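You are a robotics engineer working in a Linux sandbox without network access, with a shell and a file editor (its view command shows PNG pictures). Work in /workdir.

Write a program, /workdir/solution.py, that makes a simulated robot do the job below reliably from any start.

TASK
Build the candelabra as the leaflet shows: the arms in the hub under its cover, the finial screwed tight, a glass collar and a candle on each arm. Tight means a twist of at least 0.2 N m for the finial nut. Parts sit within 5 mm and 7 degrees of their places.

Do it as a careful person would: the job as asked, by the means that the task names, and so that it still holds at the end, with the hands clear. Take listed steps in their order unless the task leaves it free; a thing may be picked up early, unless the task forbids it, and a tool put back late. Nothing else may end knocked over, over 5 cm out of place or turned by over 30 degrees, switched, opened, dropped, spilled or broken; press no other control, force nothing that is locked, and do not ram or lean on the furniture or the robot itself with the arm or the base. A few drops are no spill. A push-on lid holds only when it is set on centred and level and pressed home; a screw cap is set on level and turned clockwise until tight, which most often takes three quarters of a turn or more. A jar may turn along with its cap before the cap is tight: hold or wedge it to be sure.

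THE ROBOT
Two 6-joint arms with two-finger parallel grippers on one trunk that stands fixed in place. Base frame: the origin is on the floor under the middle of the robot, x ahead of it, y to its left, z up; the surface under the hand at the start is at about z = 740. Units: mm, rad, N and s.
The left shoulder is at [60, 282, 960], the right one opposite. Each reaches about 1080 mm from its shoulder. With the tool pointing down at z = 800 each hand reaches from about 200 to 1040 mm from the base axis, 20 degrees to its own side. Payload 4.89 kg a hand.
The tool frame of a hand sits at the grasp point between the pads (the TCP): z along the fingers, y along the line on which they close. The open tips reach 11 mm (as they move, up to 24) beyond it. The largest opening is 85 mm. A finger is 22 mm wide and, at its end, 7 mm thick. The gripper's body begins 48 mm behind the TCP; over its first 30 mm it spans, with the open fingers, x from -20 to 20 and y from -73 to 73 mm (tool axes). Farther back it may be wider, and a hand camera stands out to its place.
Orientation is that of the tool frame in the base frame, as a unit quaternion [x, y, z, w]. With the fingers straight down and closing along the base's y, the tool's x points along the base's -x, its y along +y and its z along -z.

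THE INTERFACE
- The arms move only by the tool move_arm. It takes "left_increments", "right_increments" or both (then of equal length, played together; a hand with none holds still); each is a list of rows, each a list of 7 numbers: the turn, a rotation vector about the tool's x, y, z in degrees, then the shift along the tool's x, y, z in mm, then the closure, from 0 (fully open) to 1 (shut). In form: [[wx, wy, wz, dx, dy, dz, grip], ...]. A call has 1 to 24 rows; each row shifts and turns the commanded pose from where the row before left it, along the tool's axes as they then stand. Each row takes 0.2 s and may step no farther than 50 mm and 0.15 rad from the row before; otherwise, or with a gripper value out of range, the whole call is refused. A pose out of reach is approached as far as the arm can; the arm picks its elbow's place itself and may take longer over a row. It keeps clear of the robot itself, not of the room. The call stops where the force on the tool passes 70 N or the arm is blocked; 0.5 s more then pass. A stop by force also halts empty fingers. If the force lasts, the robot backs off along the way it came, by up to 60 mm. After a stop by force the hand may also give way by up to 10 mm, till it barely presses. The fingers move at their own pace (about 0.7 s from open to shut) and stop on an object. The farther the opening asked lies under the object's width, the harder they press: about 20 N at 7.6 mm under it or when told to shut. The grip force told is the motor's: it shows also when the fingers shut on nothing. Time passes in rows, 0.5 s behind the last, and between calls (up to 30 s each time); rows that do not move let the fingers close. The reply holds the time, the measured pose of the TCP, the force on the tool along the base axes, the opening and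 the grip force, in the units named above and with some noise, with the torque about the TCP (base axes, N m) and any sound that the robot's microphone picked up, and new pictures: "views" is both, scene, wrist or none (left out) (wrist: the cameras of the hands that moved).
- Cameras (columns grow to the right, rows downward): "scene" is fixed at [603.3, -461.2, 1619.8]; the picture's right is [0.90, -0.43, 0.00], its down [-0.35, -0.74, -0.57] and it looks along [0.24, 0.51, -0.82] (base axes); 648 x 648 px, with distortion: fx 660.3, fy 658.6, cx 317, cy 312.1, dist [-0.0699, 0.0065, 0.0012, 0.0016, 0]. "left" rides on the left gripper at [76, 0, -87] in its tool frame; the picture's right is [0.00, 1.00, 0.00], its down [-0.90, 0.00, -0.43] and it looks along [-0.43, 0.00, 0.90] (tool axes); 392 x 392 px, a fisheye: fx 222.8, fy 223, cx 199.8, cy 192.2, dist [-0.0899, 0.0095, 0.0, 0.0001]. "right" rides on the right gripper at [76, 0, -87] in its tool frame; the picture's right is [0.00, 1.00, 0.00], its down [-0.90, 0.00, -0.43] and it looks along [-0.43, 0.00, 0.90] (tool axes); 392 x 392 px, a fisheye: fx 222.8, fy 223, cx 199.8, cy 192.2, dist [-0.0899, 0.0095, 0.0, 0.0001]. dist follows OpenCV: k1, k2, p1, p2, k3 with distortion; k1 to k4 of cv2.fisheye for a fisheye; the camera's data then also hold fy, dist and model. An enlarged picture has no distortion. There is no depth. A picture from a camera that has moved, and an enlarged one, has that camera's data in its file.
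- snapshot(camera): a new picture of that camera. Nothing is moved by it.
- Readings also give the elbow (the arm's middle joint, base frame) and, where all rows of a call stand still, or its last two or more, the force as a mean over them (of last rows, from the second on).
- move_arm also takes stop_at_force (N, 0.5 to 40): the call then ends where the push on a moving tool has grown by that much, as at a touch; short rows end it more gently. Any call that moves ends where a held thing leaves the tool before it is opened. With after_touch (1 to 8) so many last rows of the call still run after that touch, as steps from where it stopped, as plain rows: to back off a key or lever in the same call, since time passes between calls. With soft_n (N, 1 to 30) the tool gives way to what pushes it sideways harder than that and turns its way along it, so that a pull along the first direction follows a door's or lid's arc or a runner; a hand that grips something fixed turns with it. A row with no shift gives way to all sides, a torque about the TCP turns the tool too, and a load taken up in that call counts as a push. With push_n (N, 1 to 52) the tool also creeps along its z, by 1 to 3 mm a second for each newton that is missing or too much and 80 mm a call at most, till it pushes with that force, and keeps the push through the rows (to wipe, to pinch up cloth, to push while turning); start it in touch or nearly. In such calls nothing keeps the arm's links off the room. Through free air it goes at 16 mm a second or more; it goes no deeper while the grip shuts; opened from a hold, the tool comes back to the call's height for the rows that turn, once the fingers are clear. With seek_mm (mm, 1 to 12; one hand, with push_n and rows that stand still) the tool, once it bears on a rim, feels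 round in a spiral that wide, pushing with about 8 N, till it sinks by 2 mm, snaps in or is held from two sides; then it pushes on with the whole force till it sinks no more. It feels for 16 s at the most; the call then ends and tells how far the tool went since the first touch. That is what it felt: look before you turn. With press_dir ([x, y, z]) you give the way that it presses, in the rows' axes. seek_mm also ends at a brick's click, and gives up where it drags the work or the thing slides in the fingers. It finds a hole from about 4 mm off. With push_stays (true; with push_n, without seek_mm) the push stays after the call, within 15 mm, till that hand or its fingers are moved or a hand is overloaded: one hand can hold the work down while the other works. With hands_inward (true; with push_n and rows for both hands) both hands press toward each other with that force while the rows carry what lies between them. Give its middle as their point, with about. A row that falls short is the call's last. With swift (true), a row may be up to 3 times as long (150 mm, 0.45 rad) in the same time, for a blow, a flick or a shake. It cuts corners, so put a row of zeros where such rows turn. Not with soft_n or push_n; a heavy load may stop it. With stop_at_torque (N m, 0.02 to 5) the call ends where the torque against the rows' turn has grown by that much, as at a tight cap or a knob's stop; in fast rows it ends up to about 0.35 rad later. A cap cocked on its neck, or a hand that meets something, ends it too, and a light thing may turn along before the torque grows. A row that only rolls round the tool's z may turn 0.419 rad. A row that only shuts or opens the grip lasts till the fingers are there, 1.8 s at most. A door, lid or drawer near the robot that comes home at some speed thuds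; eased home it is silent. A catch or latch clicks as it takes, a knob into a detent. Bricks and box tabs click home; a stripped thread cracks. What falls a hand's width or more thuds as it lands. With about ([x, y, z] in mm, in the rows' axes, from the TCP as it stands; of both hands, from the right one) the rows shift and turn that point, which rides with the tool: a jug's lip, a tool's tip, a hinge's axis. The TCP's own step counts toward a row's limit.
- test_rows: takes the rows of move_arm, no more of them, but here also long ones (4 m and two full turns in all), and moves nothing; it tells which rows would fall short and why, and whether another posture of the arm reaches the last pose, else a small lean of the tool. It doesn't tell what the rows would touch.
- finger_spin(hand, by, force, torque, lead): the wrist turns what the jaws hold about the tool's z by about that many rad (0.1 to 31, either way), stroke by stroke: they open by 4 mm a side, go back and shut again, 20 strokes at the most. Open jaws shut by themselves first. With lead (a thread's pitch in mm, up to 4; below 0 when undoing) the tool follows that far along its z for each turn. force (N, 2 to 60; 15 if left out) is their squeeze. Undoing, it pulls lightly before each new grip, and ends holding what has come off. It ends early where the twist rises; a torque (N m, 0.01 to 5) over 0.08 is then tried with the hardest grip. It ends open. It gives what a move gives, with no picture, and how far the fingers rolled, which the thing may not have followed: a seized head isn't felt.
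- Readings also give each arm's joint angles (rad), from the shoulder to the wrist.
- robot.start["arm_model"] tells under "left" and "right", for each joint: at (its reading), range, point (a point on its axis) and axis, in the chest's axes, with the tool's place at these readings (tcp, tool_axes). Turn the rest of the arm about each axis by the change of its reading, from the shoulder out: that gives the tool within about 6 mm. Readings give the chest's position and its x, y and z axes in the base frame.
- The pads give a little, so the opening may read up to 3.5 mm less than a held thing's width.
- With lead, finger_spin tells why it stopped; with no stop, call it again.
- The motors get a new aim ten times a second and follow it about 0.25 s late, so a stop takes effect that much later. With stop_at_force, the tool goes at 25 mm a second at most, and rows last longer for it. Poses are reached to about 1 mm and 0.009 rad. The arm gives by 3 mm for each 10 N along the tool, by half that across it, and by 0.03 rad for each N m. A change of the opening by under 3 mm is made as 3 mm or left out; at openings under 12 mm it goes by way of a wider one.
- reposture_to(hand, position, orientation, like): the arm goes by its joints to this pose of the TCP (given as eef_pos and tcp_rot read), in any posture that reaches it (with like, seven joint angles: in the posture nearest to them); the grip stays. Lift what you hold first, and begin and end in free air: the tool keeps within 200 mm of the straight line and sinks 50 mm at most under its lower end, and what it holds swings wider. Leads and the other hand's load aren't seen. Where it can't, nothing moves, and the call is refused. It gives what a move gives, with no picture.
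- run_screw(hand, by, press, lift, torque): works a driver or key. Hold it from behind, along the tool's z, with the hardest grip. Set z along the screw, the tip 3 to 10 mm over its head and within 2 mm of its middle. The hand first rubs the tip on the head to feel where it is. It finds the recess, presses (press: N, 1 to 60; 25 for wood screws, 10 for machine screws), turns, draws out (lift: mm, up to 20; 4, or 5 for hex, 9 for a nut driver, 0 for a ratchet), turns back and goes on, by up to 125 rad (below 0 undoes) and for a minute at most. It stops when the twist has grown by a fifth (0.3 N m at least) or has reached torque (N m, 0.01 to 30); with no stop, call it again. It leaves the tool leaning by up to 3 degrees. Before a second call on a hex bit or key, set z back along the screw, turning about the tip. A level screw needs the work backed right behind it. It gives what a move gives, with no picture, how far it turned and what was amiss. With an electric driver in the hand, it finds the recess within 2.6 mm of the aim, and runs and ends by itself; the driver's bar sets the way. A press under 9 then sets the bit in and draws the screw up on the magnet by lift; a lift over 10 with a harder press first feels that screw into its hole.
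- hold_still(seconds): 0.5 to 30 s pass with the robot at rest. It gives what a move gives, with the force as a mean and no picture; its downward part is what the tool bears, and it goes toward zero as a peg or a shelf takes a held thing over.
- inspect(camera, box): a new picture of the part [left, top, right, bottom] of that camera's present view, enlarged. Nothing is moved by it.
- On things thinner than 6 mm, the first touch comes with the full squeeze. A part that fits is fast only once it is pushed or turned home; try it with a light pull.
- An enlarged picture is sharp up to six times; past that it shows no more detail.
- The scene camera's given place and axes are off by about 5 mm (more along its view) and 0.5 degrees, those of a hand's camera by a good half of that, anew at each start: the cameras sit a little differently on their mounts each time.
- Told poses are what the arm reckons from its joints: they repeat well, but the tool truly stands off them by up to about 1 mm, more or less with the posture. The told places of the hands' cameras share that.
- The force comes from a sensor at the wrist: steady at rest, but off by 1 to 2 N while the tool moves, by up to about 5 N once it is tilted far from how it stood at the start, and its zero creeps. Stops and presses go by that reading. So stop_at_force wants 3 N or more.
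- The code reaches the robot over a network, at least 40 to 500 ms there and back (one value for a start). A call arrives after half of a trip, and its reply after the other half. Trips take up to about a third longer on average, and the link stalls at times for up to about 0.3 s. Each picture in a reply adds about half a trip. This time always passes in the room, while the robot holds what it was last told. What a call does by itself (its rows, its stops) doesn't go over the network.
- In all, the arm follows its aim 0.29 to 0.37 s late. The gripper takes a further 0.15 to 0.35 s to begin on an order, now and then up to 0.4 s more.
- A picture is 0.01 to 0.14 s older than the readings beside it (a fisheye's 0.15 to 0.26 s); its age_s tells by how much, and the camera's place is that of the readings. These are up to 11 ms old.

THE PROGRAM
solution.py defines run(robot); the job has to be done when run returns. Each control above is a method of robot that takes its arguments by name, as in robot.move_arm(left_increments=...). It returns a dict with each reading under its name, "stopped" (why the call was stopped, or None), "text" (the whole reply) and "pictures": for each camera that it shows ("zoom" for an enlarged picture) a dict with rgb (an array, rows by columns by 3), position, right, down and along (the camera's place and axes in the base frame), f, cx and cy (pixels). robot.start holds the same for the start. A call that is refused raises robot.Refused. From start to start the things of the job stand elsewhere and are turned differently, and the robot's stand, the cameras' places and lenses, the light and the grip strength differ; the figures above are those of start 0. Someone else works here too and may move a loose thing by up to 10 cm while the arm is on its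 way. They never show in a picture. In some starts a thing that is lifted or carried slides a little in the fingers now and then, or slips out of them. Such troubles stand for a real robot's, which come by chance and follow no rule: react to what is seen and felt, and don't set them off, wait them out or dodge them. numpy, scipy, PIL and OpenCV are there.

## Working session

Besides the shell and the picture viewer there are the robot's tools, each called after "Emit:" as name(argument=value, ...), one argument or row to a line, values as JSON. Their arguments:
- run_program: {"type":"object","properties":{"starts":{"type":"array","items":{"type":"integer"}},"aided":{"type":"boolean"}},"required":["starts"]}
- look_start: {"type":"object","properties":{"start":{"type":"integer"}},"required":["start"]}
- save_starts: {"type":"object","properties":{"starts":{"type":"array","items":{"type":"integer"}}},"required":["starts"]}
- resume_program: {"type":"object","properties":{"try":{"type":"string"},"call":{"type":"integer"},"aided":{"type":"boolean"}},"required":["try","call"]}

Start 0 reads:
time_s: 0.0
left_eef_pos: [571.6, 284.5, 1059.9]
left_tcp_rot: [0.0, 1.0, 0.0, 0.0]
left_wrist_force: [0.0, 0.0, 0.0]
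left_ft_torque: [0.0, 0.0, 0.0]
left_opening: 85.1
left_grip_force: 0.1
left_joint angles: [0.003, 0.068, 0.0, 1.714, 1.782, 1.571, 0.003]
left_elbow: [88.9, 413.0, 1383.8]
right_eef_pos: [610.6, -191.3, 1080.0]
right_tcp_rot: [0.0, 1.0, 0.0, 0.0]
right_wrist_force: [0.0, 0.0, 0.0]
right_ft_torque: [0.0, 0.0, 0.0]
right_opening: 85.1
right_grip_force: 0.1
right_joint angles: [0.168, 0.22, 0.0, 1.485, 1.705, 1.571, 0.168]
right_elbow: [150.0, -398.0, 1375.0]
chest position: [0.2, -0.0, 960.0]
chest axes: [[1.0, 0.0, 0.0], [0.0, 1.0, 0.0], [0.0, 0.0, 1.0]]
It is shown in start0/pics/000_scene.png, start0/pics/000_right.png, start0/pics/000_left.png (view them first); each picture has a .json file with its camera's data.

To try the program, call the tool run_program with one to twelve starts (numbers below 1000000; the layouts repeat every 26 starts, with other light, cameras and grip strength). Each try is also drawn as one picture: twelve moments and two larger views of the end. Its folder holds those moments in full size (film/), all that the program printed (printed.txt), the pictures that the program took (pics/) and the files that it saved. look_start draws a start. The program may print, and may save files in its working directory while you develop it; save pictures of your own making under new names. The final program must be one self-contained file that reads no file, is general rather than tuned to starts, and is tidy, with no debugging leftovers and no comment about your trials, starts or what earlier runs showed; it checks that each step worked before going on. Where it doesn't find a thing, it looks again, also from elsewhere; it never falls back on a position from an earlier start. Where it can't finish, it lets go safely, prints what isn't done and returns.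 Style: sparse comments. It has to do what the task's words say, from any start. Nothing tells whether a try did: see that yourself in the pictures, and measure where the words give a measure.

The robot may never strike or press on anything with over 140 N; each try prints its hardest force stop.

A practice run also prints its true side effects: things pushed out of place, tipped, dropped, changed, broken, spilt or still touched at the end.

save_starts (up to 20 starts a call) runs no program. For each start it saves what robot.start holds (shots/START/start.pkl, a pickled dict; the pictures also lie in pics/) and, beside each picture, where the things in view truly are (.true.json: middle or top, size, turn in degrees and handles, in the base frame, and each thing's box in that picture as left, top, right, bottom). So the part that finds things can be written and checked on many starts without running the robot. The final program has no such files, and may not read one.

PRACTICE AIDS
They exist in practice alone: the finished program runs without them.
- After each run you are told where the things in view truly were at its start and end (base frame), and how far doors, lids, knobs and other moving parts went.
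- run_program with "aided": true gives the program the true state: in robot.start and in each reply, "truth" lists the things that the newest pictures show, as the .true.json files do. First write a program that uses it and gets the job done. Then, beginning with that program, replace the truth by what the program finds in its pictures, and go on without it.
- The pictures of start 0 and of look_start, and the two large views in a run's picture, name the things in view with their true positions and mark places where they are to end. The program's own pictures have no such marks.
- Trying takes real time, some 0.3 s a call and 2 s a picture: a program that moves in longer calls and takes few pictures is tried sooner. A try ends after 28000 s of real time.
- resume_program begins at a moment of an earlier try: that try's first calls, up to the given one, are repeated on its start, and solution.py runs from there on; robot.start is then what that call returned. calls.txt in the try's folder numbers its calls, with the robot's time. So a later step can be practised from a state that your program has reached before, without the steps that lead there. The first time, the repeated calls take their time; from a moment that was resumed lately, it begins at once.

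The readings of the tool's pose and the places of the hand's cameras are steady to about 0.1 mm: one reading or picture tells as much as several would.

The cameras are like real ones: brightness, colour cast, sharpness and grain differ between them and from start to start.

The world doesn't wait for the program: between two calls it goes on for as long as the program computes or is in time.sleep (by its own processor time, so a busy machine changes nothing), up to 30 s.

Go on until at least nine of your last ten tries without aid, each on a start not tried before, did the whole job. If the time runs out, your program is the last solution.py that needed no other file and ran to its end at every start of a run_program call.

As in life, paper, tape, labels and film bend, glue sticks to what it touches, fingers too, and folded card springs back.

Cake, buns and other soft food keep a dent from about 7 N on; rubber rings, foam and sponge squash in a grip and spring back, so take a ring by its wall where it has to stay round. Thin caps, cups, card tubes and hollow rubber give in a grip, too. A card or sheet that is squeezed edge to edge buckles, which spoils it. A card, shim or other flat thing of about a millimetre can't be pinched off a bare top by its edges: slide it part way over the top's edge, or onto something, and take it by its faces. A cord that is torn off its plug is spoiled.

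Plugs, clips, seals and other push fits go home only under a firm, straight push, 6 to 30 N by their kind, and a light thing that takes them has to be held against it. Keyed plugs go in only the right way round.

```bash
cd /workdir; ls -laR . | head -50; cat start0/pics/*.json; nproc; python3 -c "import cv2, scipy, numpy; print(cv2.__version__, scipy.__version__, numpy.__version__)"
```

```text
.:
total 16
drwxr-xr-x  4 agent agent 4096 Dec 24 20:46 .
drwxr-xr-x 22 root  root  4096 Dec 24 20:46 ..
drwxr-xr-x  2 agent agent 4096 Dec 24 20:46 pics
drwxr-xr-x  3 agent agent 4096 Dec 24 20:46 start0

./pics:
total 8
drwxr-xr-x 2 agent agent 4096 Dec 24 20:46 .
drwxr-xr-x 4 agent agent 4096 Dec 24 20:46 ..

./start0:
total 12
drwxr-xr-x 3 agent agent 4096 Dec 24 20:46 .
drwxr-xr-x 4 agent agent 4096 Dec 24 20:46 ..
drwxr-xr-x 2 agent agent 4096 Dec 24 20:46 pics

./start0/pics:
total 1076
drwxr-xr-x 2 agent agent   4096 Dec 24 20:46 .
drwxr-xr-x 3 agent agent   4096 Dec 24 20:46 ..
-rw-r--r-- 1 agent agent    263 Jan  1  1970 000_left.json
-rw-r--r-- 1 agent agent 247168 Jan  1  1970 000_left.png
-rw-r--r-- 1 agent agent    264 Jan  1  1970 000_right.json
-rw-r--r-- 1 agent agent 253792 Jan  1  1970 000_right.png
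-rw-r--r-- 1 agent agent    274 Jan  1  1970 000_scene.json
-rw-r--r-- 1 agent agent 577521 Jan  1  1970 000_scene.png
{"position": [495.0, 284.4, 1145.7], "right": [0.0009, 1.0, 0.0003], "down": [0.9028, -0.0009, 0.43], "along": [0.43, -0.0001, -0.9028], "f": 222.8, "cx": 199.8, "cy": 192.2, "fy": 223.0, "dist": [-0.0899, 0.0095, 0.0, 0.0001], "model": "fisheye", "age_s": 0.195}{"position": [534.4, -190.3, 1167.2], "right": [0.0016, 1.0, 0.0004], "down": [0.9028, -0.0016, 0.43], "along": [0.43, -0.0003, -0.9028], "f": 222.8, "cx": 199.8, "cy": 192.2, "fy": 223.0, "dist": [-0.0899, 0.0095, 0.0, 0.0001], "model": "fisheye", "age_s": 0.231}{"position": [603.3, -461.2, 1619.8], "right": [0.9031, -0.4294, 0.0], "down": [-0.3542, -0.745, -0.5653], "along": [0.2427, 0.5105, -0.8249], "f": 660.3, "cx": 317.0, "cy": 312.1, "fy": 658.6, "dist": [-0.0699, 0.0065, 0.0012, 0.0016, 0], "model": "radial", "age_s": 0.048}2
4.12.0 1.16.1 2.3.5
```

View /workdir/start0/pics/000_scene.png

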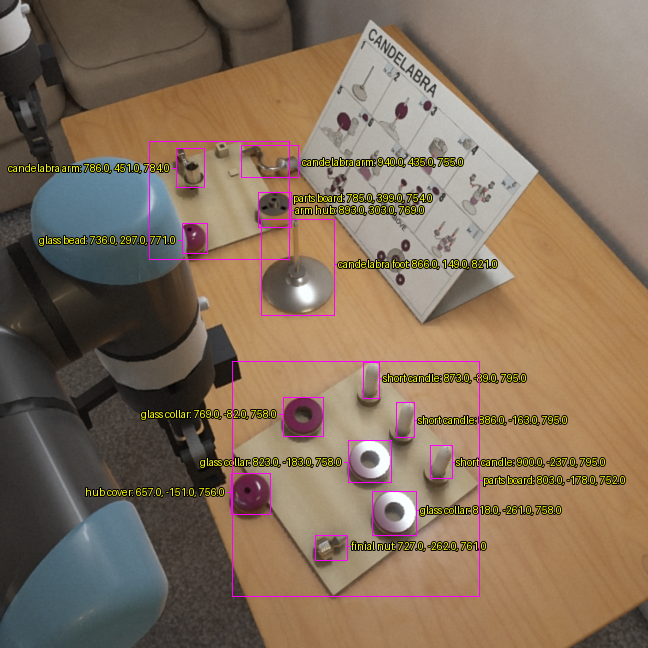

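View /workdir/start0/pics/000_right.png

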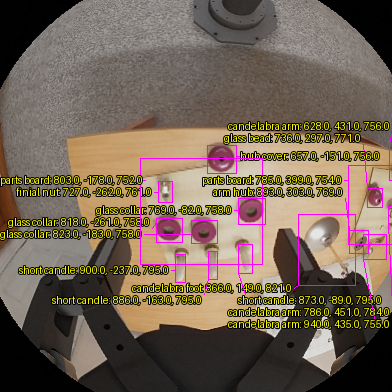

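View /workdir/start0/pics/000_left.png

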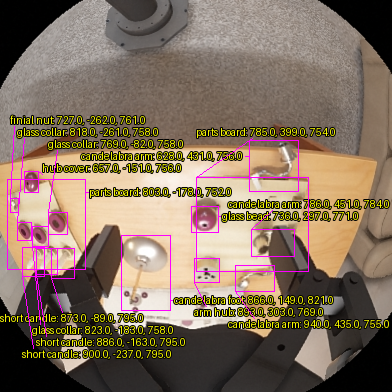

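Emit:
save_starts(
  starts=[0,1,2,3,4,5,6,7,8,9,10,11,12],
)

```text
shots/0: start.pkl, pics/000_scene.true.json, pics/000_right.true.json, pics/000_left.true.json
shots/1: start.pkl, pics/000_scene.true.json, pics/000_right.true.json, pics/000_left.true.json
shots/2: start.pkl, pics/000_scene.true.json, pics/000_right.true.json, pics/000_left.true.json
shots/3: start.pkl, pics/000_scene.true.json, pics/000_right.true.json, pics/000_left.true.json
shots/4: start.pkl, pics/000_scene.true.json, pics/000_right.true.json, pics/000_left.true.json
shots/5: start.pkl, pics/000_scene.true.json, pics/000_right.true.json, pics/000_left.true.json
shots/6: start.pkl, pics/000_scene.true.json, pics/000_right.true.json, pics/000_left.true.json
shots/7: start.pkl, pics/000_scene.true.json, pics/000_right.true.json, pics/000_left.true.json
shots/8: start.pkl, pics/000_scene.true.json, pics/000_right.true.json, pics/000_left.true.json
shots/9: start.pkl, pics/000_scene.true.json, pics/000_right.true.json, pics/000_left.true.json
shots/10: start.pkl, pics/000_scene.true.json, pics/000_right.true.json, pics/000_left.true.json
shots/11: start.pkl, pics/000_scene.true.json, pics/000_right.true.json, pics/000_left.true.json
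shots/12: start.pkl, pics/000_scene.true.json, pics/000_right.true.json, pics/000_left.true.json
```

```bash
cd /workdir; cat > solution.py <<'EOF'
import numpy as np, cv2
def run(robot):
    print(robot.start.keys())
    print(robot.start['text'])
    print(robot.start['arm_model'])
    print(robot.start.get('truth'))
    for b in ([290,10,560,330],[320,20,450,150],[400,80,540,220],[300,110,430,240],[370,170,510,310],[140,120,320,300],[230,350,480,600]):
        r=robot.inspect(camera='scene',box=b)
        p=r['pictures']['zoom']
        print({k:(v if k!='rgb' else v.shape) for k,v in p.items()})
    print(r['text'])
    print(r.keys())
EOF
```

```text
(no output)
```

Emit:
run_program(
  starts=[0],
  aided=true,
)

```text
start 0: the program ran to its end; ended at 1 s after 7 calls; force stops 0; side effects: none; picture: runs/002_start0/film.png
truly, at the start (base frame, mm): candelabra foot middle [866.0, 149.0, 821.0], turned -130.0 degrees; glass bead middle [736.0, 297.0, 771.0], turned -71.0 degrees; hub cover middle [657.0, -151.0, 756.0], turned 37.0 degrees; arm hub middle [893.0, 303.0, 769.0], turned -147.0 degrees; candelabra arm middle [628.0, 431.0, 756.0], turned 120.0 degrees; glass collar middle [769.0, -82.0, 758.0], turned 180.0 degrees; short candle middle [873.0, -89.0, 795.0], turned -80.0 degrees; candelabra arm middle [786.0, 451.0, 784.0], turned -91.0 degrees; glass collar middle [823.0, -183.0, 758.0], turned -94.0 degrees; short candle middle [886.0, -163.0, 795.0], turned -80.0 degrees; candelabra arm middle [940.0, 435.0, 755.0], turned -75.0 degrees; glass collar middle [818.0, -261.0, 758.0], turned -80.0 degrees; short candle middle [900.0, -237.0, 795.0], turned -80.0 degrees; finial nut middle [727.0, -262.0, 761.0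], turned 56.0 degrees; parts board middle [803.0, -178.0, 752.0], turned -80.0 degrees; parts board middle [785.0, 399.0, 754.0], turned -91.0 degrees
truly, at the end (base frame, mm): candelabra foot middle [866.0, 149.0, 821.0], turned -130.0 degrees; glass bead middle [736.0, 297.0, 771.0], turned -71.0 degrees; hub cover middle [657.0, -151.0, 756.0], turned 37.0 degrees; arm hub middle [893.0, 303.0, 769.0], turned -147.0 degrees; candelabra arm middle [628.0, 431.0, 756.0], turned 120.0 degrees; glass collar middle [769.0, -82.0, 758.0], turned 180.0 degrees; short candle middle [873.0, -89.0, 795.0], turned -80.0 degrees; candelabra arm middle [786.0, 451.0, 784.0], turned -91.0 degrees; glass collar middle [823.0, -183.0, 758.0], turned -94.0 degrees; short candle middle [886.0, -163.0, 795.0], turned -80.0 degrees; candelabra arm middle [940.0, 435.0, 755.0], turned -75.0 degrees; glass collar middle [818.0, -261.0, 758.0], turned -80.0 degrees; short candle middle [900.0, -237.0, 795.0], turned -80.0 degrees; finial nut middle [727.0, -262.0, 761.0], turned 56.0 degrees; parts board middle [803.0, -178.0, 752.0], turned -80.0 degrees; parts board middle [785.0, 399.0, 754.0], turned -91.0 degrees
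le', 'centre': [900.0, -237.0, 795.0], 'size': [18.0, 18.0, 94.0], 'yaw': -80.0, 'tilt': 0, 'foot_top_z': [748.0, 842.0]}, {'name': 'finial nut', 'centre': [727.0, -262.0, 761.0], 'size': [27.0, 27.0, 42.0], 'yaw': 56.0, 'tilt': 90, 'foot_top_z': [748.0, 775.0]}, {'name': 'parts board', 'centre': [803.0, -178.0, 752.0], 'size': [240.0, 250.0, 24.0], 'yaw': -80.0, 'tilt': 0, 'foot_top_z': [740.0, 764.0]}, {'name': 'parts board', 'centre': [785.0, 399.0, 754.0], 'size': [240.0, 250.0, 29.0], 'yaw': -91.0, 'tilt': 0, 'foot_top_z': [740.0, 769.0]}]
{'position': array([ 603.3, -461.2, 1619.8]), 'right': array([ 0.9031, -0.4294,  0.    ]), 'down': array([-0.3542, -0.745 , -0.5653]), 'along': array([ 0.2427,  0.5105, -0.8249]), 'f': 1301.5, 'cx': 106.0, 'cy': 612.5, 'age_s': 0.024, 'rgb': (648, 648, 3)}
{'position': array([ 603.3, -461.2, 1619.8]), 'right': array([ 0.9031, -0.4294,  0.    ]), 'down': array([-0.3542, -0.745 , -0.5653]), 'along': array([ 0.2427,  0.5105, -0.8249]), 'f': 3174.0, 'cx': -7.6, 'cy': 1433.0, 'age_s': 0.048, 'rgb': (648, 648, 3)}
{'position': array([ 603.3, -461.2, 1619.8]), 'right': array([ 0.9031, -0.4294,  0.    ]), 'down': array([-0.3542, -0.745 , -0.5653]), 'along': array([ 0.2427,  0.5105, -0.8249]), 'f': 2967.2, 'cx': -371.8, 'cy': 1064.1, 'age_s': 0.042, 'rgb': (648, 648, 3)}
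{'position': array([ 603.3, -461.2, 1619.8]), 'right': array([ 0.9031, -0.4294,  0.    ]), 'down': array([-0.3542, -0.745 , -0.5653]), 'along': array([ 0.2427,  0.5105, -0.8249]), 'f': 3236.6, 'cx': 87.1, 'cy': 1002.6, 'age_s': 0.045, 'rgb': (648, 648, 3)}
{'position': array([ 603.3, -461.2, 1619.8]), 'right': array([ 0.9031, -0.4294,  0.    ]), 'down': array([-0.3542, -0.745 , -0.5653]), 'along': array([ 0.2427,  0.5105, -0.8249]), 'f': 3018.2, 'cx': -241.8, 'cy': 657.4, 'age_s': 0.039, 'rgb': (648, 648, 3)}
{'position': array([ 603.3, -461.2, 1619.8]), 'right': array([ 0.9031, -0.4294,  0.    ]), 'down': array([-0.3542, -0.745 , -0.5653]), 'along': array([ 0.2427,  0.5105, -0.8249]), 'f': 2337.1, 'cx': 636.2, 'cy': 690.7, 'age_s': 0.052, 'rgb': (648, 648, 3)}
{'position': array([ 603.3, -461.2, 1619.8]), 'right': array([ 0.9031, -0.4294,  0.    ]), 'down': array([-0.3542, -0.745 , -0.5653]), 'along': array([ 0.2427,  0.5105, -0.8249]), 'f': 1677.3, 'cx': 226.2, 'cy': -96.7, 'age_s': 0.053, 'rgb': (648, 648, 3)}
2.54 times; it has an f, cx and cy of its own
dict_keys(['stopped', 'text', '2.54 times; it has an f, cx and cy of its own', 'truth', 'pictures'])
```

```bash
cd /workdir; ls -R runs | head -60; cat runs/002_start0/printed.txt | cut -c1-3000 | head -40; cat shots/0/pics/000_scene.true.json
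```

```text
runs:
002_start0

runs/002_start0:
calls.txt
film
film.png
pics
printed.txt
solution.py

runs/002_start0/film:
00_0s.png
01_0s.png
02_0s.png
03_0s.png
04_0s.png
05_0s.png
06_1s.png
07_1s.png
08_1s.png
09_1s.png
10_1s.png
11_1s.png

runs/002_start0/pics:
000_left.json
000_left.png
000_right.json
000_right.png
000_scene.json
000_scene.png
001_zoom.json
001_zoom.png
002_zoom.json
002_zoom.png
003_zoom.json
003_zoom.png
004_zoom.json
004_zoom.png
005_zoom.json
005_zoom.png
006_zoom.json
006_zoom.png
007_zoom.json
007_zoom.png
dict_keys(['stopped', 'text', 'time_s', 'left_eef_pos', 'left_tcp_rot', 'left_wrist_force', 'left_ft_torque', 'left_opening', 'left_grip_force', 'left_joint angles', 'left_elbow', 'right_eef_pos', 'right_tcp_rot', 'right_wrist_force', 'right_ft_torque', 'right_opening', 'right_grip_force', 'right_joint angles', 'right_elbow', 'chest position', 'chest axes', 'truth', 'pictures', 'arm_model'])
time_s: 0.0
left_eef_pos: [571.6, 284.5, 1059.9]
left_tcp_rot: [0.0, 1.0, 0.0, 0.0]
left_wrist_force: [0.0, 0.0, 0.0]
left_ft_torque: [0.0, 0.0, 0.0]
left_opening: 85.1
left_grip_force: 0.1
left_joint angles: [0.003, 0.068, 0.0, 1.714, 1.782, 1.571, 0.003]
left_elbow: [88.9, 413.0, 1383.8]
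right_eef_pos: [610.6, -191.3, 1080.0]
right_tcp_rot: [0.0, 1.0, 0.0, 0.0]
right_wrist_force: [0.0, 0.0, 0.0]
right_ft_torque: [0.0, 0.0, 0.0]
right_opening: 85.1
right_grip_force: 0.1
right_joint angles: [0.168, 0.22, 0.0, 1.485, 1.705, 1.571, 0.168]
right_elbow: [150.0, -398.0, 1375.0]
chest position: [0.2, -0.0, 960.0]
chest axes: [[1.0, 0.0, 0.0], [0.0, 1.0, 0.0], [0.0, 0.0, 1.0]]
{'left': {'at': [0.00279, 0.0672, 0.0, 1.71426, 1.78181, 1.57062, 0.00314], 'range': [[-2.96706, 2.96706], [-1.65806, 1.95477], [0.0, 0.0], [0.03491, 2.86234], [-1.15192, 4.76475], [-2.96706, 2.96706], [-3.05433, 3.05433]], 'point': [[60.0, 420.0, 0.0], [59.6, 282.0, 0.0], [59.6, 282.0, 0.0], [88.6, 412.9, 424.0], [471.9, 411.9, 342.0], [471.5, 284.9, 342.0], [571.5, 284.6, 242.0]], 'axis': [[0.0, 0.0, -1.0], [0.0027, 1.0, 0.0], [0.0, 0.0, 0.0], [0.0027, 1.0, 0.0], [-0.0027, -1.0, 0.0], [1.0, -0.0027, 0.0001], [-0.0001, 0.0002, 1.0]], 'slides': [False, False, False, False, False, False, False], 'tcp': [571.6, 284.6, 100.0], 'tool_axes': [[-1.0, -0.0004, -0.0001], [-0.0004, 1.0, -0.0002], [0.0001, -0.0002, -1.0]]}, 'right': {'at': [0.16703, 0.21956, 0.0, 1.48615, 1.70588, 1.5708, 0.16738], 'range': [[-2.96706, 2.96706], [-1.65806, 1.95477], [0.0, 0.0], [0.03491, 2.86234], [-1.15192, 4.76475], [-2.96706, 2.96706], [-3.05433, 3.05433]], 'point': [[60.0, -420.0, 0.0], [37.1, -283.9, 0.0], [37.1, -283.9, 0.0], [150.1, -397.7, 414.8], [533.2, -333.2, 362.1], [512.1, -207.9, 362.1], [610.7, -191.3, 262.1]], 'axis': [[0.0, 0.0, 1.0], [-0.1662, 0.9861, 0.0], [0.0, 0.0, 0.0], [-0.1662, 0.9861, 0.0], [0.1662, -0.9861, 0.0], [-0.9861, -0.1662, -0.0002], [0.0002, 0.0, -1.0]], 'slides': [False, False, False, False, False, False, False], 'tcp': [610.7, -191.3, 120.1], 'tool_axes': [[-1.0, 0.0003, -0.0002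], [0.0003, 1.0, 0.0], [0.0002, 0.0, -1.0]]}}
[{'name': 'candelabra foot', 'centre': [866.0, 149.0, 821.0], 'size': [120.0, 120.0, 162.0], 'yaw': -130.0, 'tilt': 0, 'foot_top_z': [740.0, 902.0]}, {'name': 'glass bead', 'centre': [736.0, 297.0, 771.0], 'size': [52.0, 49.0, 46.0], 'yaw': -71.0, 'tilt': 0, 'foot_top_z': [748.0, 794.0]}, {'name': 'hub cover', 'centre': [657.0, -151.0, 756.0], 'size': [54.0, 51.0, 22.0], 'yaw': 37.0, 'tilt': 12, 'foot_top_z': [738.0, 775.0]}, {'name': 'arm hub', 'centre': [893.0, 303.0, 769.0], 'size': [58.0, 58.0, 41.0], 'yaw': -147.0, 'tilt': 0, 'foot_top_z': [748.0, 789.0]}, {'name': 'candelabra arm', 'centre': [628.0, 431.0, 756.0], 'size': [103.0, 36.0, 64.0], 'yaw': 120.0, 'tilt': 90, 'foot_top_z': [734.0, 777.0]}, {'name': 'glass collar', 'centre': [769.0, -82.0, 758.0], 'size': [58.0, 55.0, 20.0], 'yaw': 180.0, 'tilt': 0, 'foot_top_z': [748.0, 768.0]}, {'name': 'short candle', 'centre': [873.0, -89.0, 795.0], 'size': [18.0, 18.0, 94.0], 'yaw': -80.0, 'tilt': 0, 'foot_top_z': [748.0, 842.0]}, {'name': 'candelabra arm', 'centre': [786.0, 451.0, 784.0], 'size': [103.0, 36.0, 64.0], 'yaw': -91.0, 'tilt': 0, 'foot_top_z': [752.0, 816.0]}, {'name': 'glass collar', 'centre': [823.0, -183.0, 758.0], 'size': [58.0, 55.0, 20.0], 'yaw': -94.0, 'tilt': 0, 'foot_top_z': [748.0, 768.0]}, {'name': 'short candle', 'centre': [886.0, -163.0, 795.0], 'size': [18.0, 18.0, 94.0], 'yaw': -80.0, 'tilt': 0, 'foot_top_z': [748.0, 842.0]}, {'name': 'candelabra arm', 'centre': [940.0, 435.0, 755.0], 'size': [103.0, 36.0, 64.0], 'yaw': -75.0, 'tilt': 101, 'foot_top_z': [726.0, 784.0]}, {'name': 'glass collar', 'centre': [818.0, -261.0, 758.0], 'size': [58.0, 55.0, 20.0], 'yaw': -80.0, 'tilt': 0, 'foot_top_z': [748.0, 768.0]}, {'name': 'short candle', 'centre': [900.0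, -237.0, 795.0], 'size': [18.0, 18.0, 94.0], 'yaw': -80.0, 'tilt': 0, 'foot_top_z': [748.0, 842.0]}, {'name': 'finial nut', 'centre': [727.0, -262.0, 761.0], 'size': [27.0, 27.0, 42.0], 'yaw': 56.0, 'tilt': 90, 'foot_top_z': [748.0, 775.0]}, {'name': 'parts board', 'centre': [803.0, -178.0, 752.0], 'size': [240.0, 250.0, 24.0], 'yaw': -80.0, 'tilt': 0, 'foot_top_z': [740.0, 764.0]}, {'name': 'parts board', 'centre': [785.0, 399.0, 754.0], 'size': [240.0, 250.0, 29.0], 'yaw': -91.0, 'tilt': 0, 'foot_top_z': [740.0, 769.0]}]
{'position': array([ 603.3, -461.2, 1619.8]), 'right': array([ 0.9031, -0.4294,  0.    ]), 'down': array([-0.3542, -0.745 , -0.5653]), 'along': array([ 0.2427,  0.5105, -0.8249]), 'f': 1301.5, 'cx': 106.0, 'cy': 612.5, 'age_s': 0.024, 'rgb': (648, 648, 3)}
{'position': array([ 603.3, -461.2, 1619.8]), 'right': array([ 0.9031, -0.4294,  0.    ]), 'down': array([-0.3542, -0.745 , -0.5653]), 'along': array([ 0.2427,  0.5105, -0.8249]), 'f': 3174.0, 'cx': -7.6, 'cy': 1433.0, 'age_s': 0.048, 'rgb': (648, 648, 3)}
{'position': array([ 603.3, -461.2, 1619.8]), 'right': array([ 0.9031, -0.4294,  0.    ]), 'down': array([-0.3542, -0.745 , -0.5653]), 'along': array([ 0.2427,  0.5105, -0.8249]), 'f': 2967.2, 'cx': -371.8, 'cy': 1064.1, 'age_s': 0.042, 'rgb': (648, 648, 3)}
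{'position': array([ 603.3, -461.2, 1619.8]), 'right': array([ 0.9031, -0.4294,  0.    ]), 'down': array([-0.3542, -0.745 , -0.5653]), 'along': array([ 0.2427,  0.5105, -0.8249]), 'f': 3236.6, 'cx': 87.1, 'cy': 1002.6, 'age_s': 0.045, 'rgb': (648, 648, 3)}
{'position': array([ 603.3, -461.2, 1619.8]), 'right': array([ 0.9031, -0.4294,  0.    ]), 'down': array([-0.3542, -0.745 , -0.5653]), 'along': array([ 0.2427,  0.5105, -0.8249]), 'f': 3018.2, 'cx': -241.8, 'cy': 657.4, 'age_s': 0.039, 'rgb': (648, 648, 3)}
{'position': array([ 603.3, -461.2, 1619.8]), 'right': array([ 0.9031, -0.4294,  0.    ]), 'down': array([-0.3542, -0.745 , -0.5653]), 'along': array([ 0.2427,  0.5105, -0.8249]), 'f': 2337.1, 'cx': 636.2, 'cy': 690.7, 'age_s': 0.052, 'rgb': (648, 648, 3)}
{'position': array([ 603.3, -461.2, 1619.8]), 'right': array([ 0.9031, -0.4294,  0.    ]), 'down': array([-0.3542, -0.745 , -0.5653]), 'along': array([ 0.2427,  0.5105, -0.8249]), 'f': 1677.3, 'cx': 226.2, 'cy': -96.7, 'age_s': 0.053, 'rgb': (648, 648, 3)}
2.54 times; it has an f, cx and cy of its own
dict_keys(['stopped', 'text', '2.54 times; it has an f, cx and cy of its own', 'truth', 'pictures'])
{"time_s": 0.0, "things": [{"name": "candelabra foot", "centre": [866.0, 149.0, 821.0], "size": [120.0, 120.0, 162.0], "yaw": -130.0, "tilt": 0, "foot_top_z": [740.0, 902.0], "box": [261, 219, 334, 315]}, {"name": "glass bead", "centre": [736.0, 297.0, 771.0], "size": [52.0, 49.0, 46.0], "yaw": -71.0, "tilt": 0, "foot_top_z": [748.0, 794.0], "box": [182, 223, 207, 253]}, {"name": "hub cover", "centre": [657.0, -151.0, 756.0], "size": [54.0, 51.0, 22.0], "yaw": 37.0, "tilt": 12, "foot_top_z": [738.0, 775.0], "box": [231, 473, 270, 514]}, {"name": "arm hub", "centre": [893.0, 303.0, 769.0], "size": [58.0, 58.0, 41.0], "yaw":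 -147.0, "tilt": 0, "foot_top_z": [748.0, 789.0], "box": [258, 192, 291, 227]}, {"name": "candelabra arm", "centre": [628.0, 431.0, 756.0], "size": [103.0, 36.0, 64.0], "yaw": 120.0, "tilt": 90, "foot_top_z": [734.0, 777.0]}, {"name": "glass collar", "centre": [769.0, -82.0, 758.0], "size": [58.0, 55.0, 20.0], "yaw": 180.0, "tilt": 0, "foot_top_z": [748.0, 768.0], "box": [283, 397, 323, 436]}, {"name": "short candle", "centre": [873.0, -89.0, 795.0], "size": [18.0, 18.0, 94.0], "yaw": -80.0, "tilt": 0, "foot_top_z": [748.0, 842.0], "box": [363, 362, 379, 398]}, {"name": "candelabra arm", "centre": [786.0, 451.0, 784.0], "size": [103.0, 36.0, 64.0], "yaw": -91.0, "tilt": 0, "foot_top_z": [752.0, 816.0], "box": [176, 148, 204, 187]}, {"name": "glass collar", "centre": [823.0, -183.0, 758.0], "size": [58.0, 55.0, 20.0], "yaw": -94.0, "tilt": 0, "foot_top_z": [748.0, 768.0], "box": [348, 440, 391, 482]}, {"name": "short candle", "centre": [886.0, -163.0, 795.0], "size": [18.0, 18.0, 94.0], "yaw": -80.0, "tilt": 0, "foot_top_z": [748.0, 842.0], "box": [396, 402, 414, 437]}, {"name": "candelabra arm", "centre": [940.0, 435.0, 755.0], "size": [103.0, 36.0, 64.0], "yaw": -75.0, "tilt": 101, "foot_top_z": [726.0, 784.0], "box": [241, 145, 298, 177]}, {"name": "glass collar", "centre": [818.0, -261.0, 758.0], "size": [58.0, 55.0, 20.0], "yaw": -80.0, "tilt": 0, "foot_top_z": [748.0, 768.0], "box": [372, 491, 416, 535]}, {"name": "short candle", "centre": [900.0, -237.0, 795.0], "size": [18.0, 18.0, 94.0], "yaw": -80.0, "tilt": 0, "foot_top_z": [748.0, 842.0], "box": [430, 445, 452, 478]}, {"name": "finial nut", "centre": [727.0, -262.0, 761.0], "size": [27.0, 27.0, 42.0], "yaw": 56.0, "tilt": 90, "foot_top_z": [748.0, 775.0], "box": [315, 535, 347, 560]}, {"name": "parts board", "centre":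 [803.0, -178.0, 752.0], "size": [240.0, 250.0, 24.0], "yaw": -80.0, "tilt": 0, "foot_top_z": [740.0, 764.0], "box": [232, 361, 479, 596]}, {"name": "parts board", "centre": [785.0, 399.0, 754.0], "size": [240.0, 250.0, 29.0], "yaw": -91.0, "tilt": 0, "foot_top_z": [740.0, 769.0], "box": [149, 141, 289, 259]}]}
```

View /workdir/runs/002_start0/pics/001_zoom.png

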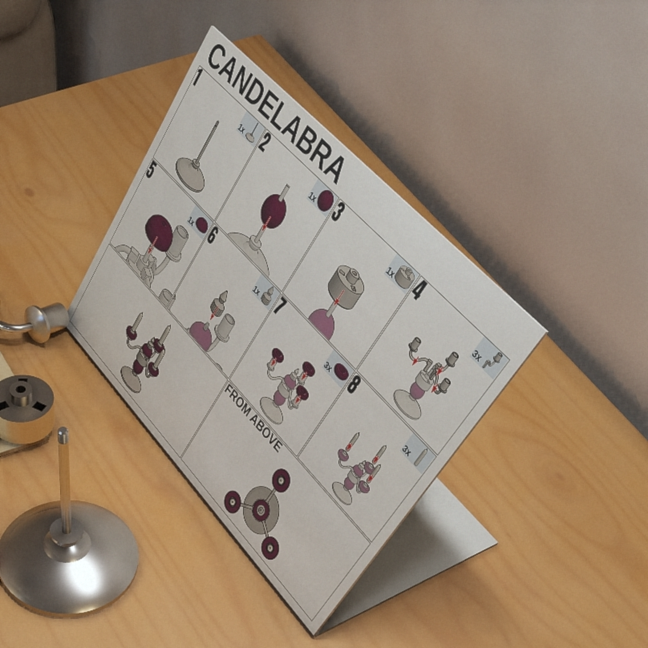

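View /workdir/runs/002_start0/pics/006_zoom.png

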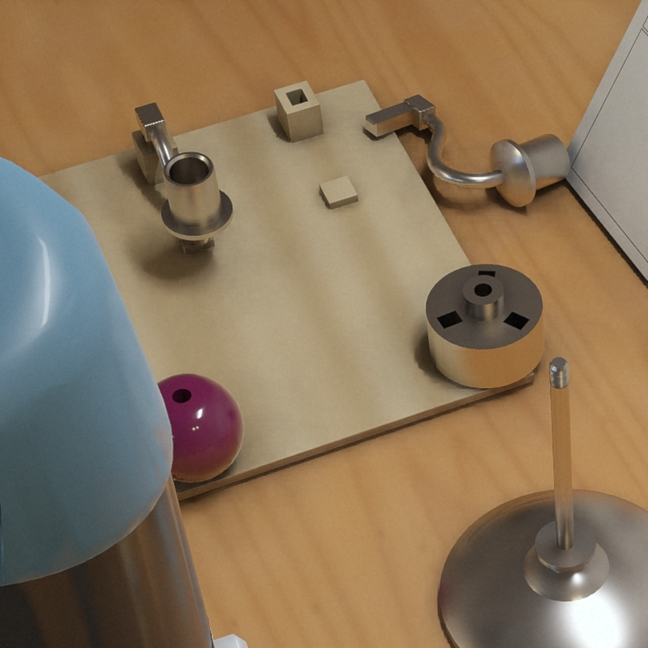

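View /workdir/runs/002_start0/pics/007_zoom.png

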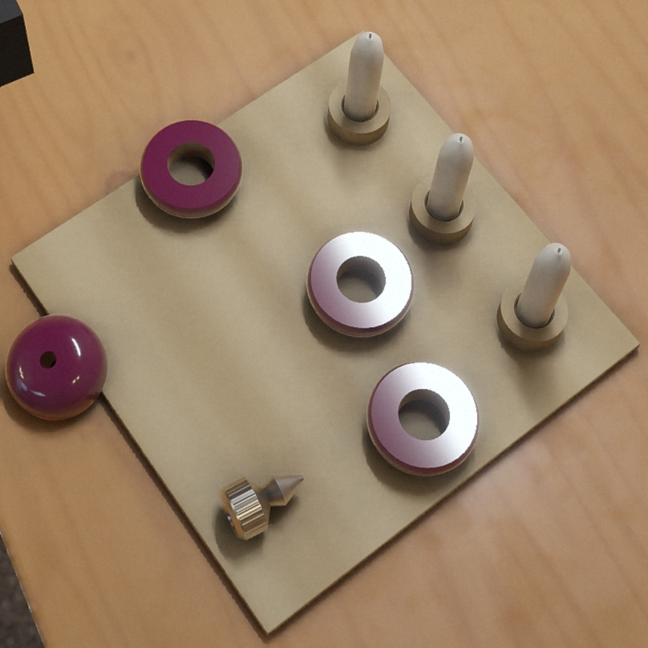

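View /workdir/runs/002_start0/film.png

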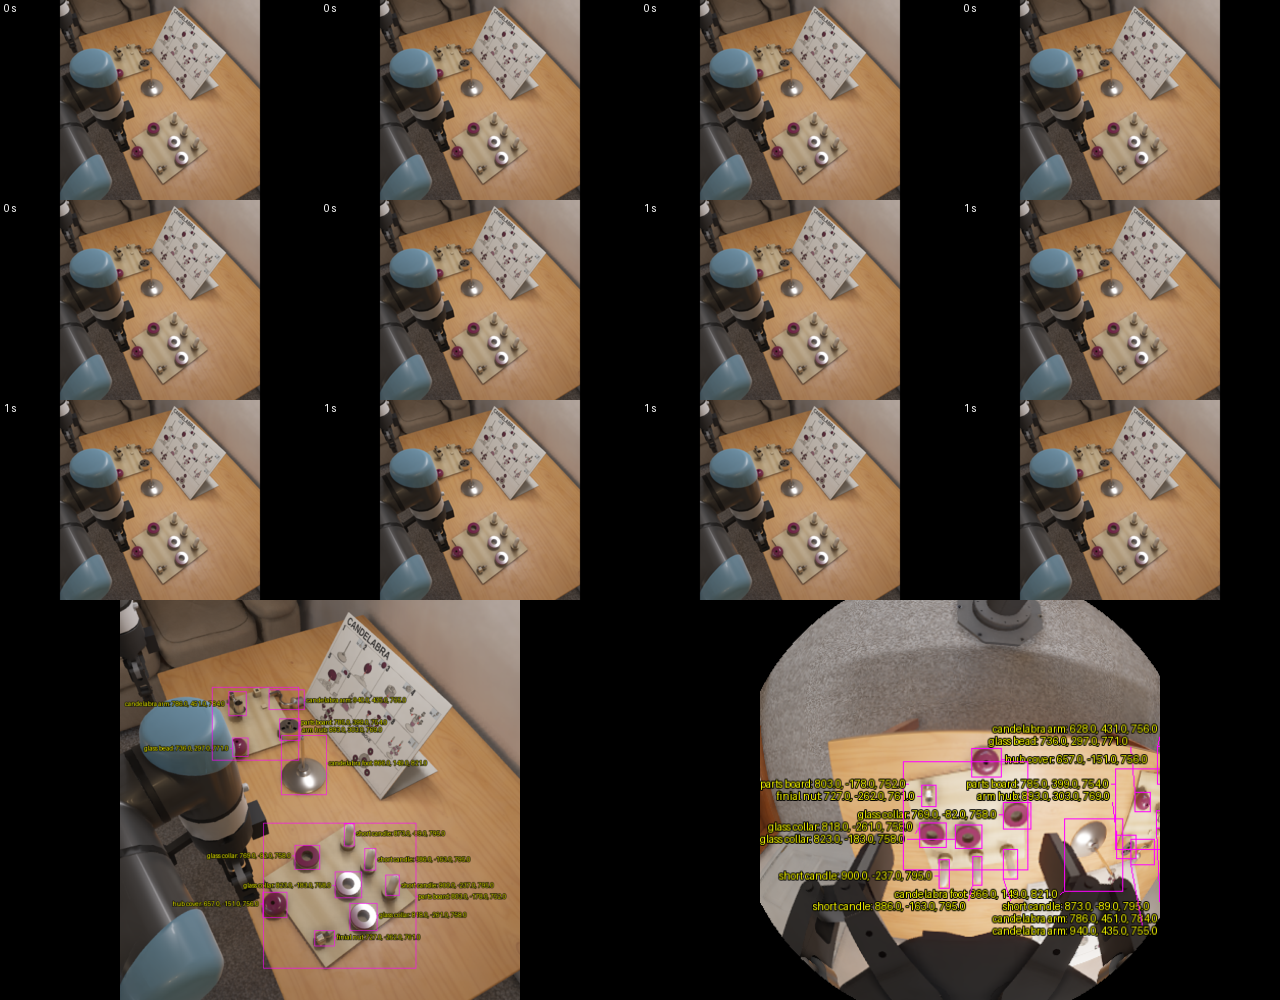

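```bash
cd /workdir; cat > show_truth.py <<'EOF'
import pickle,sys,json,glob
import numpy as np
for s in sys.argv[1:]:
    d=pickle.load(open(f'shots/{s}/start.pkl','rb'))
    T={}
    for f in glob.glob(f'shots/{s}/pics/*.true.json'):
        for t in json.load(open(f))['things']:
            T[(t['name'],tuple(t['centre']))]=t
    print('== start',s, d['left_eef_pos'],d['right_eef_pos'],d['chest position'],d['pictures']['scene']['position'],d['pictures']['scene']['along'])
    for k in sorted(T):
        t=T[k]; print('  ',t['name'],t['centre'],t['size'],'yaw',t['yaw'],'tilt',t['tilt'],t['foot_top_z'])
EOF
python3 show_truth.py 1 2 3 4 5 6
python3 -c "
from PIL import Image
W=Image.new('RGB',(648*3,648*2))
for i,s in enumerate(range(1,7)):
    W.paste(Image.open(f'shots/{s}/pics/000_scene.png'),(648*(i%3),648*(i//3)))
W.save('m1.png')
W=Image.new('RGB',(648*3,648*2))
for i,s in enumerate(range(7,13)):
    W.paste(Image.open(f'shots/{s}/pics/000_scene.png'),(648*(i%3),648*(i//3)))
W.save('m2.png')
"
```

```text
== start 1 [617.4, 233.1, 1077.0] [610.4, -297.4, 1041.2] [0.1, 0.1, 960.1] [ 536.6  351.6 1874.1] [ 0.1967 -0.1936 -0.9612]
   arm hub [650.0, 285.0, 765.0] [58.0, 58.0, 41.0] yaw -71.0 tilt 11 [739.0, 792.0]
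   candelabra arm [669.0, 447.0, 756.0] [103.0, 36.0, 64.0] yaw -126.0 tilt 85 [734.0, 779.0]
   candelabra arm [796.0, 454.0, 784.0] [103.0, 36.0, 64.0] yaw -90.0 tilt 0 [752.0, 816.0]
   candelabra arm [913.0, 307.0, 777.0] [103.0, 36.0, 64.0] yaw 84.0 tilt 6 [740.0, 815.0]
   candelabra foot [886.0, 91.0, 821.0] [120.0, 120.0, 162.0] yaw 177.0 tilt 0 [740.0, 902.0]
   finial nut [832.0, -64.0, 761.0] [27.0, 27.0, 42.0] yaw -126.0 tilt 90 [748.0, 775.0]
   glass bead [653.0, 580.0, 763.0] [52.0, 49.0, 46.0] yaw -90.0 tilt 0 [740.0, 786.0]
   glass collar [810.0, -240.0, 758.0] [58.0, 55.0, 20.0] yaw -90.0 tilt 0 [748.0, 768.0]
   glass collar [819.0, -139.0, 758.0] [58.0, 55.0, 20.0] yaw 47.0 tilt 0 [748.0, 768.0]
   glass collar [964.0, -273.0, 750.0] [58.0, 55.0, 20.0] yaw -117.0 tilt 0 [740.0, 760.0]
   hub cover [732.0, -266.0, 759.0] [54.0, 51.0, 22.0] yaw 47.0 tilt 0 [748.0, 770.0]
   parts board [795.0, 403.0, 754.0] [240.0, 250.0, 29.0] yaw -90.0 tilt 0 [740.0, 769.0]
   parts board [810.0, -155.0, 752.0] [240.0, 250.0, 24.0] yaw -90.0 tilt 0 [740.0, 764.0]
   short candle [895.0, -230.0, 795.0] [18.0, 18.0, 94.0] yaw -90.0 tilt 0 [748.0, 842.0]
   short candle [895.0, -155.0, 795.0] [18.0, 18.0, 94.0] yaw -90.0 tilt 0 [748.0, 842.0]
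   short candle [895.0, -80.0, 795.0] [18.0, 18.0, 94.0] yaw -90.0 tilt 0 [748.0, 842.0]
== start 2 [619.7, 258.1, 1062.6] [583.5, -299.5, 993.7] [-0.0, 0.1, 960.0] [ 291.2 1162.3 1564.1] [ 0.4148 -0.7254 -0.5493]
   arm hub [838.0, 306.0, 769.0] [58.0, 58.0, 41.0] yaw 140.0 tilt 0 [748.0, 789.0]
   candelabra arm [728.0, 539.0, 756.0] [103.0, 36.0, 64.0] yaw 139.0 tilt 85 [734.0, 779.0]
   candelabra arm [795.0, 435.0, 761.0] [103.0, 36.0, 64.0] yaw 65.0 tilt 85 [734.0, 788.0]
   candelabra arm [939.0, 481.0, 777.0] [103.0, 36.0, 64.0] yaw -179.0 tilt 6 [740.0, 815.0]
   candelabra foot [873.0, 99.0, 821.0] [120.0, 120.0, 162.0] yaw -35.0 tilt 0 [740.0, 902.0]
   finial nut [698.0, -273.0, 761.0] [27.0, 27.0, 42.0] yaw 127.0 tilt 90 [748.0, 775.0]
   glass bead [642.0, 343.0, 764.0] [52.0, 49.0, 46.0] yaw 89.0 tilt 135 [731.0, 798.0]
   glass collar [782.0, -58.0, 758.0] [58.0, 55.0, 20.0] yaw -8.0 tilt 0 [748.0, 768.0]
   glass collar [788.0, -253.0, 758.0] [58.0, 55.0, 20.0] yaw -78.0 tilt 0 [748.0, 768.0]
   glass collar [816.0, -174.0, 758.0] [58.0, 55.0, 20.0] yaw -94.0 tilt 0 [748.0, 768.0]
   hub cover [697.0, -198.0, 759.0] [54.0, 51.0, 22.0] yaw -61.0 tilt 0 [748.0, 770.0]
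   parts board [816.0, -174.0, 752.0] [240.0, 250.0, 24.0] yaw -94.0 tilt 0 [740.0, 764.0]
   parts board [819.0, 413.0, 754.0] [240.0, 250.0, 29.0] yaw -87.0 tilt 0 [740.0, 769.0]
   short candle [896.0, -254.0, 795.0] [18.0, 18.0, 94.0] yaw -94.0 tilt 0 [748.0, 842.0]
   short candle [901.0, -179.0, 795.0] [18.0, 18.0, 94.0] yaw -94.0 tilt 0 [748.0, 842.0]
   short candle [905.0, -105.0, 795.0] [18.0, 18.0, 94.0] yaw -94.0 tilt 0 [748.0, 842.0]
== start 3 [560.5, 306.7, 1046.9] [548.2, -116.3, 1079.9] [-0.0, 0.0, 960.0] [ 441.  -239.1 1654.9] [ 0.3489  0.4061 -0.8446]
   arm hub [852.0, 380.0, 766.0] [58.0, 58.0, 41.0] yaw 29.0 tilt 13 [737.0, 796.0]
   candelabra arm [688.0, 624.0, 756.0] [103.0, 36.0, 64.0] yaw -138.0 tilt 86 [734.0, 779.0]
   candelabra arm [828.0, 552.0, 783.0] [103.0, 36.0, 64.0] yaw 47.0 tilt 4 [748.0, 818.0]
   candelabra arm [891.0, 505.0, 761.0] [103.0, 36.0, 64.0] yaw -38.0 tilt 85 [734.0, 788.0]
   candelabra foot [881.0, 223.0, 821.0] [120.0, 120.0, 162.0] yaw -162.0 tilt 0 [740.0, 902.0]
   finial nut [848.0, 48.0, 761.0] [27.0, 27.0, 42.0] yaw 28.0 tilt 90 [748.0, 775.0]
   glass bead [654.0, 409.0, 764.0] [52.0, 49.0, 46.0] yaw -73.0 tilt 75 [734.0, 794.0]
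   glass collar [713.0, -176.0, 758.0] [58.0, 55.0, 20.0] yaw -8.0 tilt 0 [748.0, 768.0]
   glass collar [797.0, -147.0, 758.0] [58.0, 55.0, 20.0] yaw -94.0 tilt 0 [748.0, 768.0]
   glass collar [827.0, -57.0, 758.0] [58.0, 55.0, 20.0] yaw -23.0 tilt 0 [748.0, 768.0]
   hub cover [702.0, -6.0, 759.0] [54.0, 51.0, 22.0] yaw -130.0 tilt 0 [748.0, 770.0]
   parts board [802.0, -63.0, 752.0] [240.0, 250.0, 24.0] yaw -94.0 tilt 0 [740.0, 764.0]
   short candle [882.0, -143.0, 795.0] [18.0, 18.0, 94.0] yaw -94.0 tilt 0 [748.0, 842.0]
   short candle [887.0, -68.0, 795.0] [18.0, 18.0, 94.0] yaw -94.0 tilt 0 [748.0, 842.0]
   short candle [892.0, 7.0, 795.0] [18.0, 18.0, 94.0] yaw -94.0 tilt 0 [748.0, 842.0]
== start 4 [643.4, 341.2, 1024.6] [563.8, -197.3, 1093.5] [-0.0, 0.0, 959.8] [ 524.4 -357.5 1671.2] [ 0.288   0.4367 -0.8522]
   arm hub [918.0, 343.0, 769.0] [58.0, 58.0, 41.0] yaw -43.0 tilt 0 [748.0, 789.0]
   candelabra arm [684.0, 540.0, 762.0] [103.0, 36.0, 64.0] yaw -103.0 tilt 49 [726.0, 798.0]
   candelabra arm [857.0, 442.0, 769.0] [103.0, 36.0, 64.0] yaw -113.0 tilt 57 [726.0, 812.0]
   candelabra arm [979.0, 459.0, 753.0] [103.0, 36.0, 64.0] yaw 122.0 tilt 85 [726.0, 780.0]
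   candelabra foot [832.0, 142.0, 821.0] [120.0, 120.0, 162.0] yaw -40.0 tilt 0 [740.0, 902.0]
   finial nut [957.0, -271.0, 753.0] [27.0, 27.0, 42.0] yaw 58.0 tilt 90 [740.0, 767.0]
   glass bead [721.0, 303.0, 771.0] [52.0, 49.0, 46.0] yaw 17.0 tilt 0 [748.0, 794.0]
   glass collar [785.0, -26.0, 758.0] [58.0, 55.0, 20.0] yaw 20.0 tilt 0 [748.0, 768.0]
   glass collar [786.0, -255.0, 758.0] [58.0, 55.0, 20.0] yaw -158.0 tilt 0 [748.0, 768.0]
   glass collar [810.0, -158.0, 758.0] [58.0, 55.0, 20.0] yaw 0.0 tilt 0 [748.0, 768.0]
   hub cover [678.0, -96.0, 759.0] [54.0, 51.0, 22.0] yaw 124.0 tilt 0 [748.0, 770.0]
   parts board [799.0, -145.0, 752.0] [240.0, 250.0, 24.0] yaw -84.0 tilt 0 [740.0, 764.0]
   parts board [801.0, 402.0, 754.0] [240.0, 250.0, 29.0] yaw -89.0 tilt 0 [740.0, 769.0]
   short candle [877.0, -62.0, 795.0] [18.0, 18.0, 94.0] yaw -84.0 tilt 0 [748.0, 842.0]
   short candle [884.0, -136.0, 795.0] [18.0, 18.0, 94.0] yaw -84.0 tilt 0 [748.0, 842.0]
   short candle [891.0, -211.0, 795.0] [18.0, 18.0, 94.0] yaw -84.0 tilt 0 [748.0, 842.0]
== start 5 [539.6, 152.0, 1036.4] [507.7, -318.9, 1042.4] [0.1, 0.0, 960.0] [ 428.3  713.1 1439.4] [ 0.3927 -0.6899 -0.6081]
   arm hub [660.0, 322.0, 761.0] [58.0, 58.0, 41.0] yaw 180.0 tilt 0 [740.0, 781.0]
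   candelabra arm [793.0, 196.0, 761.0] [103.0, 36.0, 64.0] yaw -100.0 tilt 85 [734.0, 788.0]
   candelabra arm [810.0, 301.0, 770.0] [103.0, 36.0, 64.0] yaw -128.0 tilt 90 [745.0, 795.0]
   candelabra arm [1001.0, 269.0, 753.0] [103.0, 36.0, 64.0] yaw -120.0 tilt 85 [726.0, 780.0]
   candelabra foot [848.0, -100.0, 821.0] [120.0, 120.0, 162.0] yaw 140.0 tilt 0 [740.0, 902.0]
   finial nut [956.0, -245.0, 753.0] [27.0, 27.0, 42.0] yaw -113.0 tilt 90 [740.0, 767.0]
   glass bead [665.0, 108.0, 763.0] [52.0, 49.0, 46.0] yaw -25.0 tilt 0 [740.0, 786.0]
   glass collar [781.0, -436.0, 758.0] [58.0, 55.0, 20.0] yaw 30.0 tilt 0 [748.0, 768.0]
   glass collar [804.0, -343.0, 758.0] [58.0, 55.0, 20.0] yaw -92.0 tilt 0 [748.0, 768.0]
   glass collar [808.0, -246.0, 758.0] [58.0, 55.0, 20.0] yaw -172.0 tilt 0 [748.0, 768.0]
   hub cover [656.0, -390.0, 755.0] [54.0, 51.0, 22.0] yaw -40.0 tilt 10 [738.0, 773.0]
   parts board [804.0, -343.0, 752.0] [240.0, 250.0, 24.0] yaw -92.0 tilt 0 [740.0, 764.0]
   parts board [827.0, 226.0, 754.0] [240.0, 250.0, 29.0] yaw -91.0 tilt 0 [740.0, 769.0]
   short candle [886.0, -421.0, 795.0] [18.0, 18.0, 94.0] yaw -92.0 tilt 0 [748.0, 842.0]
   short candle [889.0, -346.0, 795.0] [18.0, 18.0, 94.0] yaw -92.0 tilt 0 [748.0, 842.0]
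   short candle [891.0, -271.0, 795.0] [18.0, 18.0, 94.0] yaw -92.0 tilt 0 [748.0, 842.0]
== start 6 [678.5, 326.8, 1016.4] [551.5, -98.1, 1073.2] [-0.0, -0.1, 959.9] [ 635.3 1077.1 1381.3] [ 0.2144 -0.8017 -0.558 ]
   arm hub [821.0, 441.0, 769.0] [58.0, 58.0, 41.0] yaw -146.0 tilt 0 [748.0, 789.0]
   candelabra arm [703.0, 546.0, 777.0] [103.0, 36.0, 64.0] yaw -51.0 tilt 6 [740.0, 815.0]
   candelabra arm [808.0, 569.0, 784.0] [103.0, 36.0, 64.0] yaw -93.0 tilt 0 [752.0, 816.0]
   candelabra arm [932.0, 658.0, 772.0] [103.0, 36.0, 64.0] yaw -83.0 tilt 0 [740.0, 804.0]
   candelabra foot [856.0, 233.0, 821.0] [120.0, 120.0, 162.0] yaw 44.0 tilt 0 [740.0, 902.0]
   finial nut [658.0, 0.0, 753.0] [27.0, 27.0, 42.0] yaw -121.0 tilt 90 [740.0, 767.0]
   glass bead [719.0, 413.0, 771.0] [52.0, 49.0, 46.0] yaw 25.0 tilt 0 [748.0, 794.0]
   glass collar [684.0, -88.0, 755.0] [58.0, 55.0, 20.0] yaw 166.0 tilt 18 [735.0, 775.0]
   glass collar [781.0, -143.0, 758.0] [58.0, 55.0, 20.0] yaw -3.0 tilt 0 [748.0, 768.0]
   glass collar [820.0, -52.0, 758.0] [58.0, 55.0, 20.0] yaw -91.0 tilt 0 [748.0, 768.0]
   hub cover [742.0, 10.0, 759.0] [54.0, 51.0, 22.0] yaw -91.0 tilt 0 [748.0, 770.0]
   parts board [805.0, 518.0, 754.0] [240.0, 250.0, 29.0] yaw -93.0 tilt 0 [740.0, 769.0]
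   parts board [820.0, -52.0, 752.0] [240.0, 250.0, 24.0] yaw -91.0 tilt 0 [740.0, 764.0]
   short candle [904.0, -128.0, 795.0] [18.0, 18.0, 94.0] yaw -91.0 tilt 0 [748.0, 842.0]
   short candle [905.0, -53.0, 795.0] [18.0, 18.0, 94.0] yaw -91.0 tilt 0 [748.0, 842.0]
   short candle [907.0, 22.0, 795.0] [18.0, 18.0, 94.0] yaw -91.0 tilt 0 [748.0, 842.0]
```

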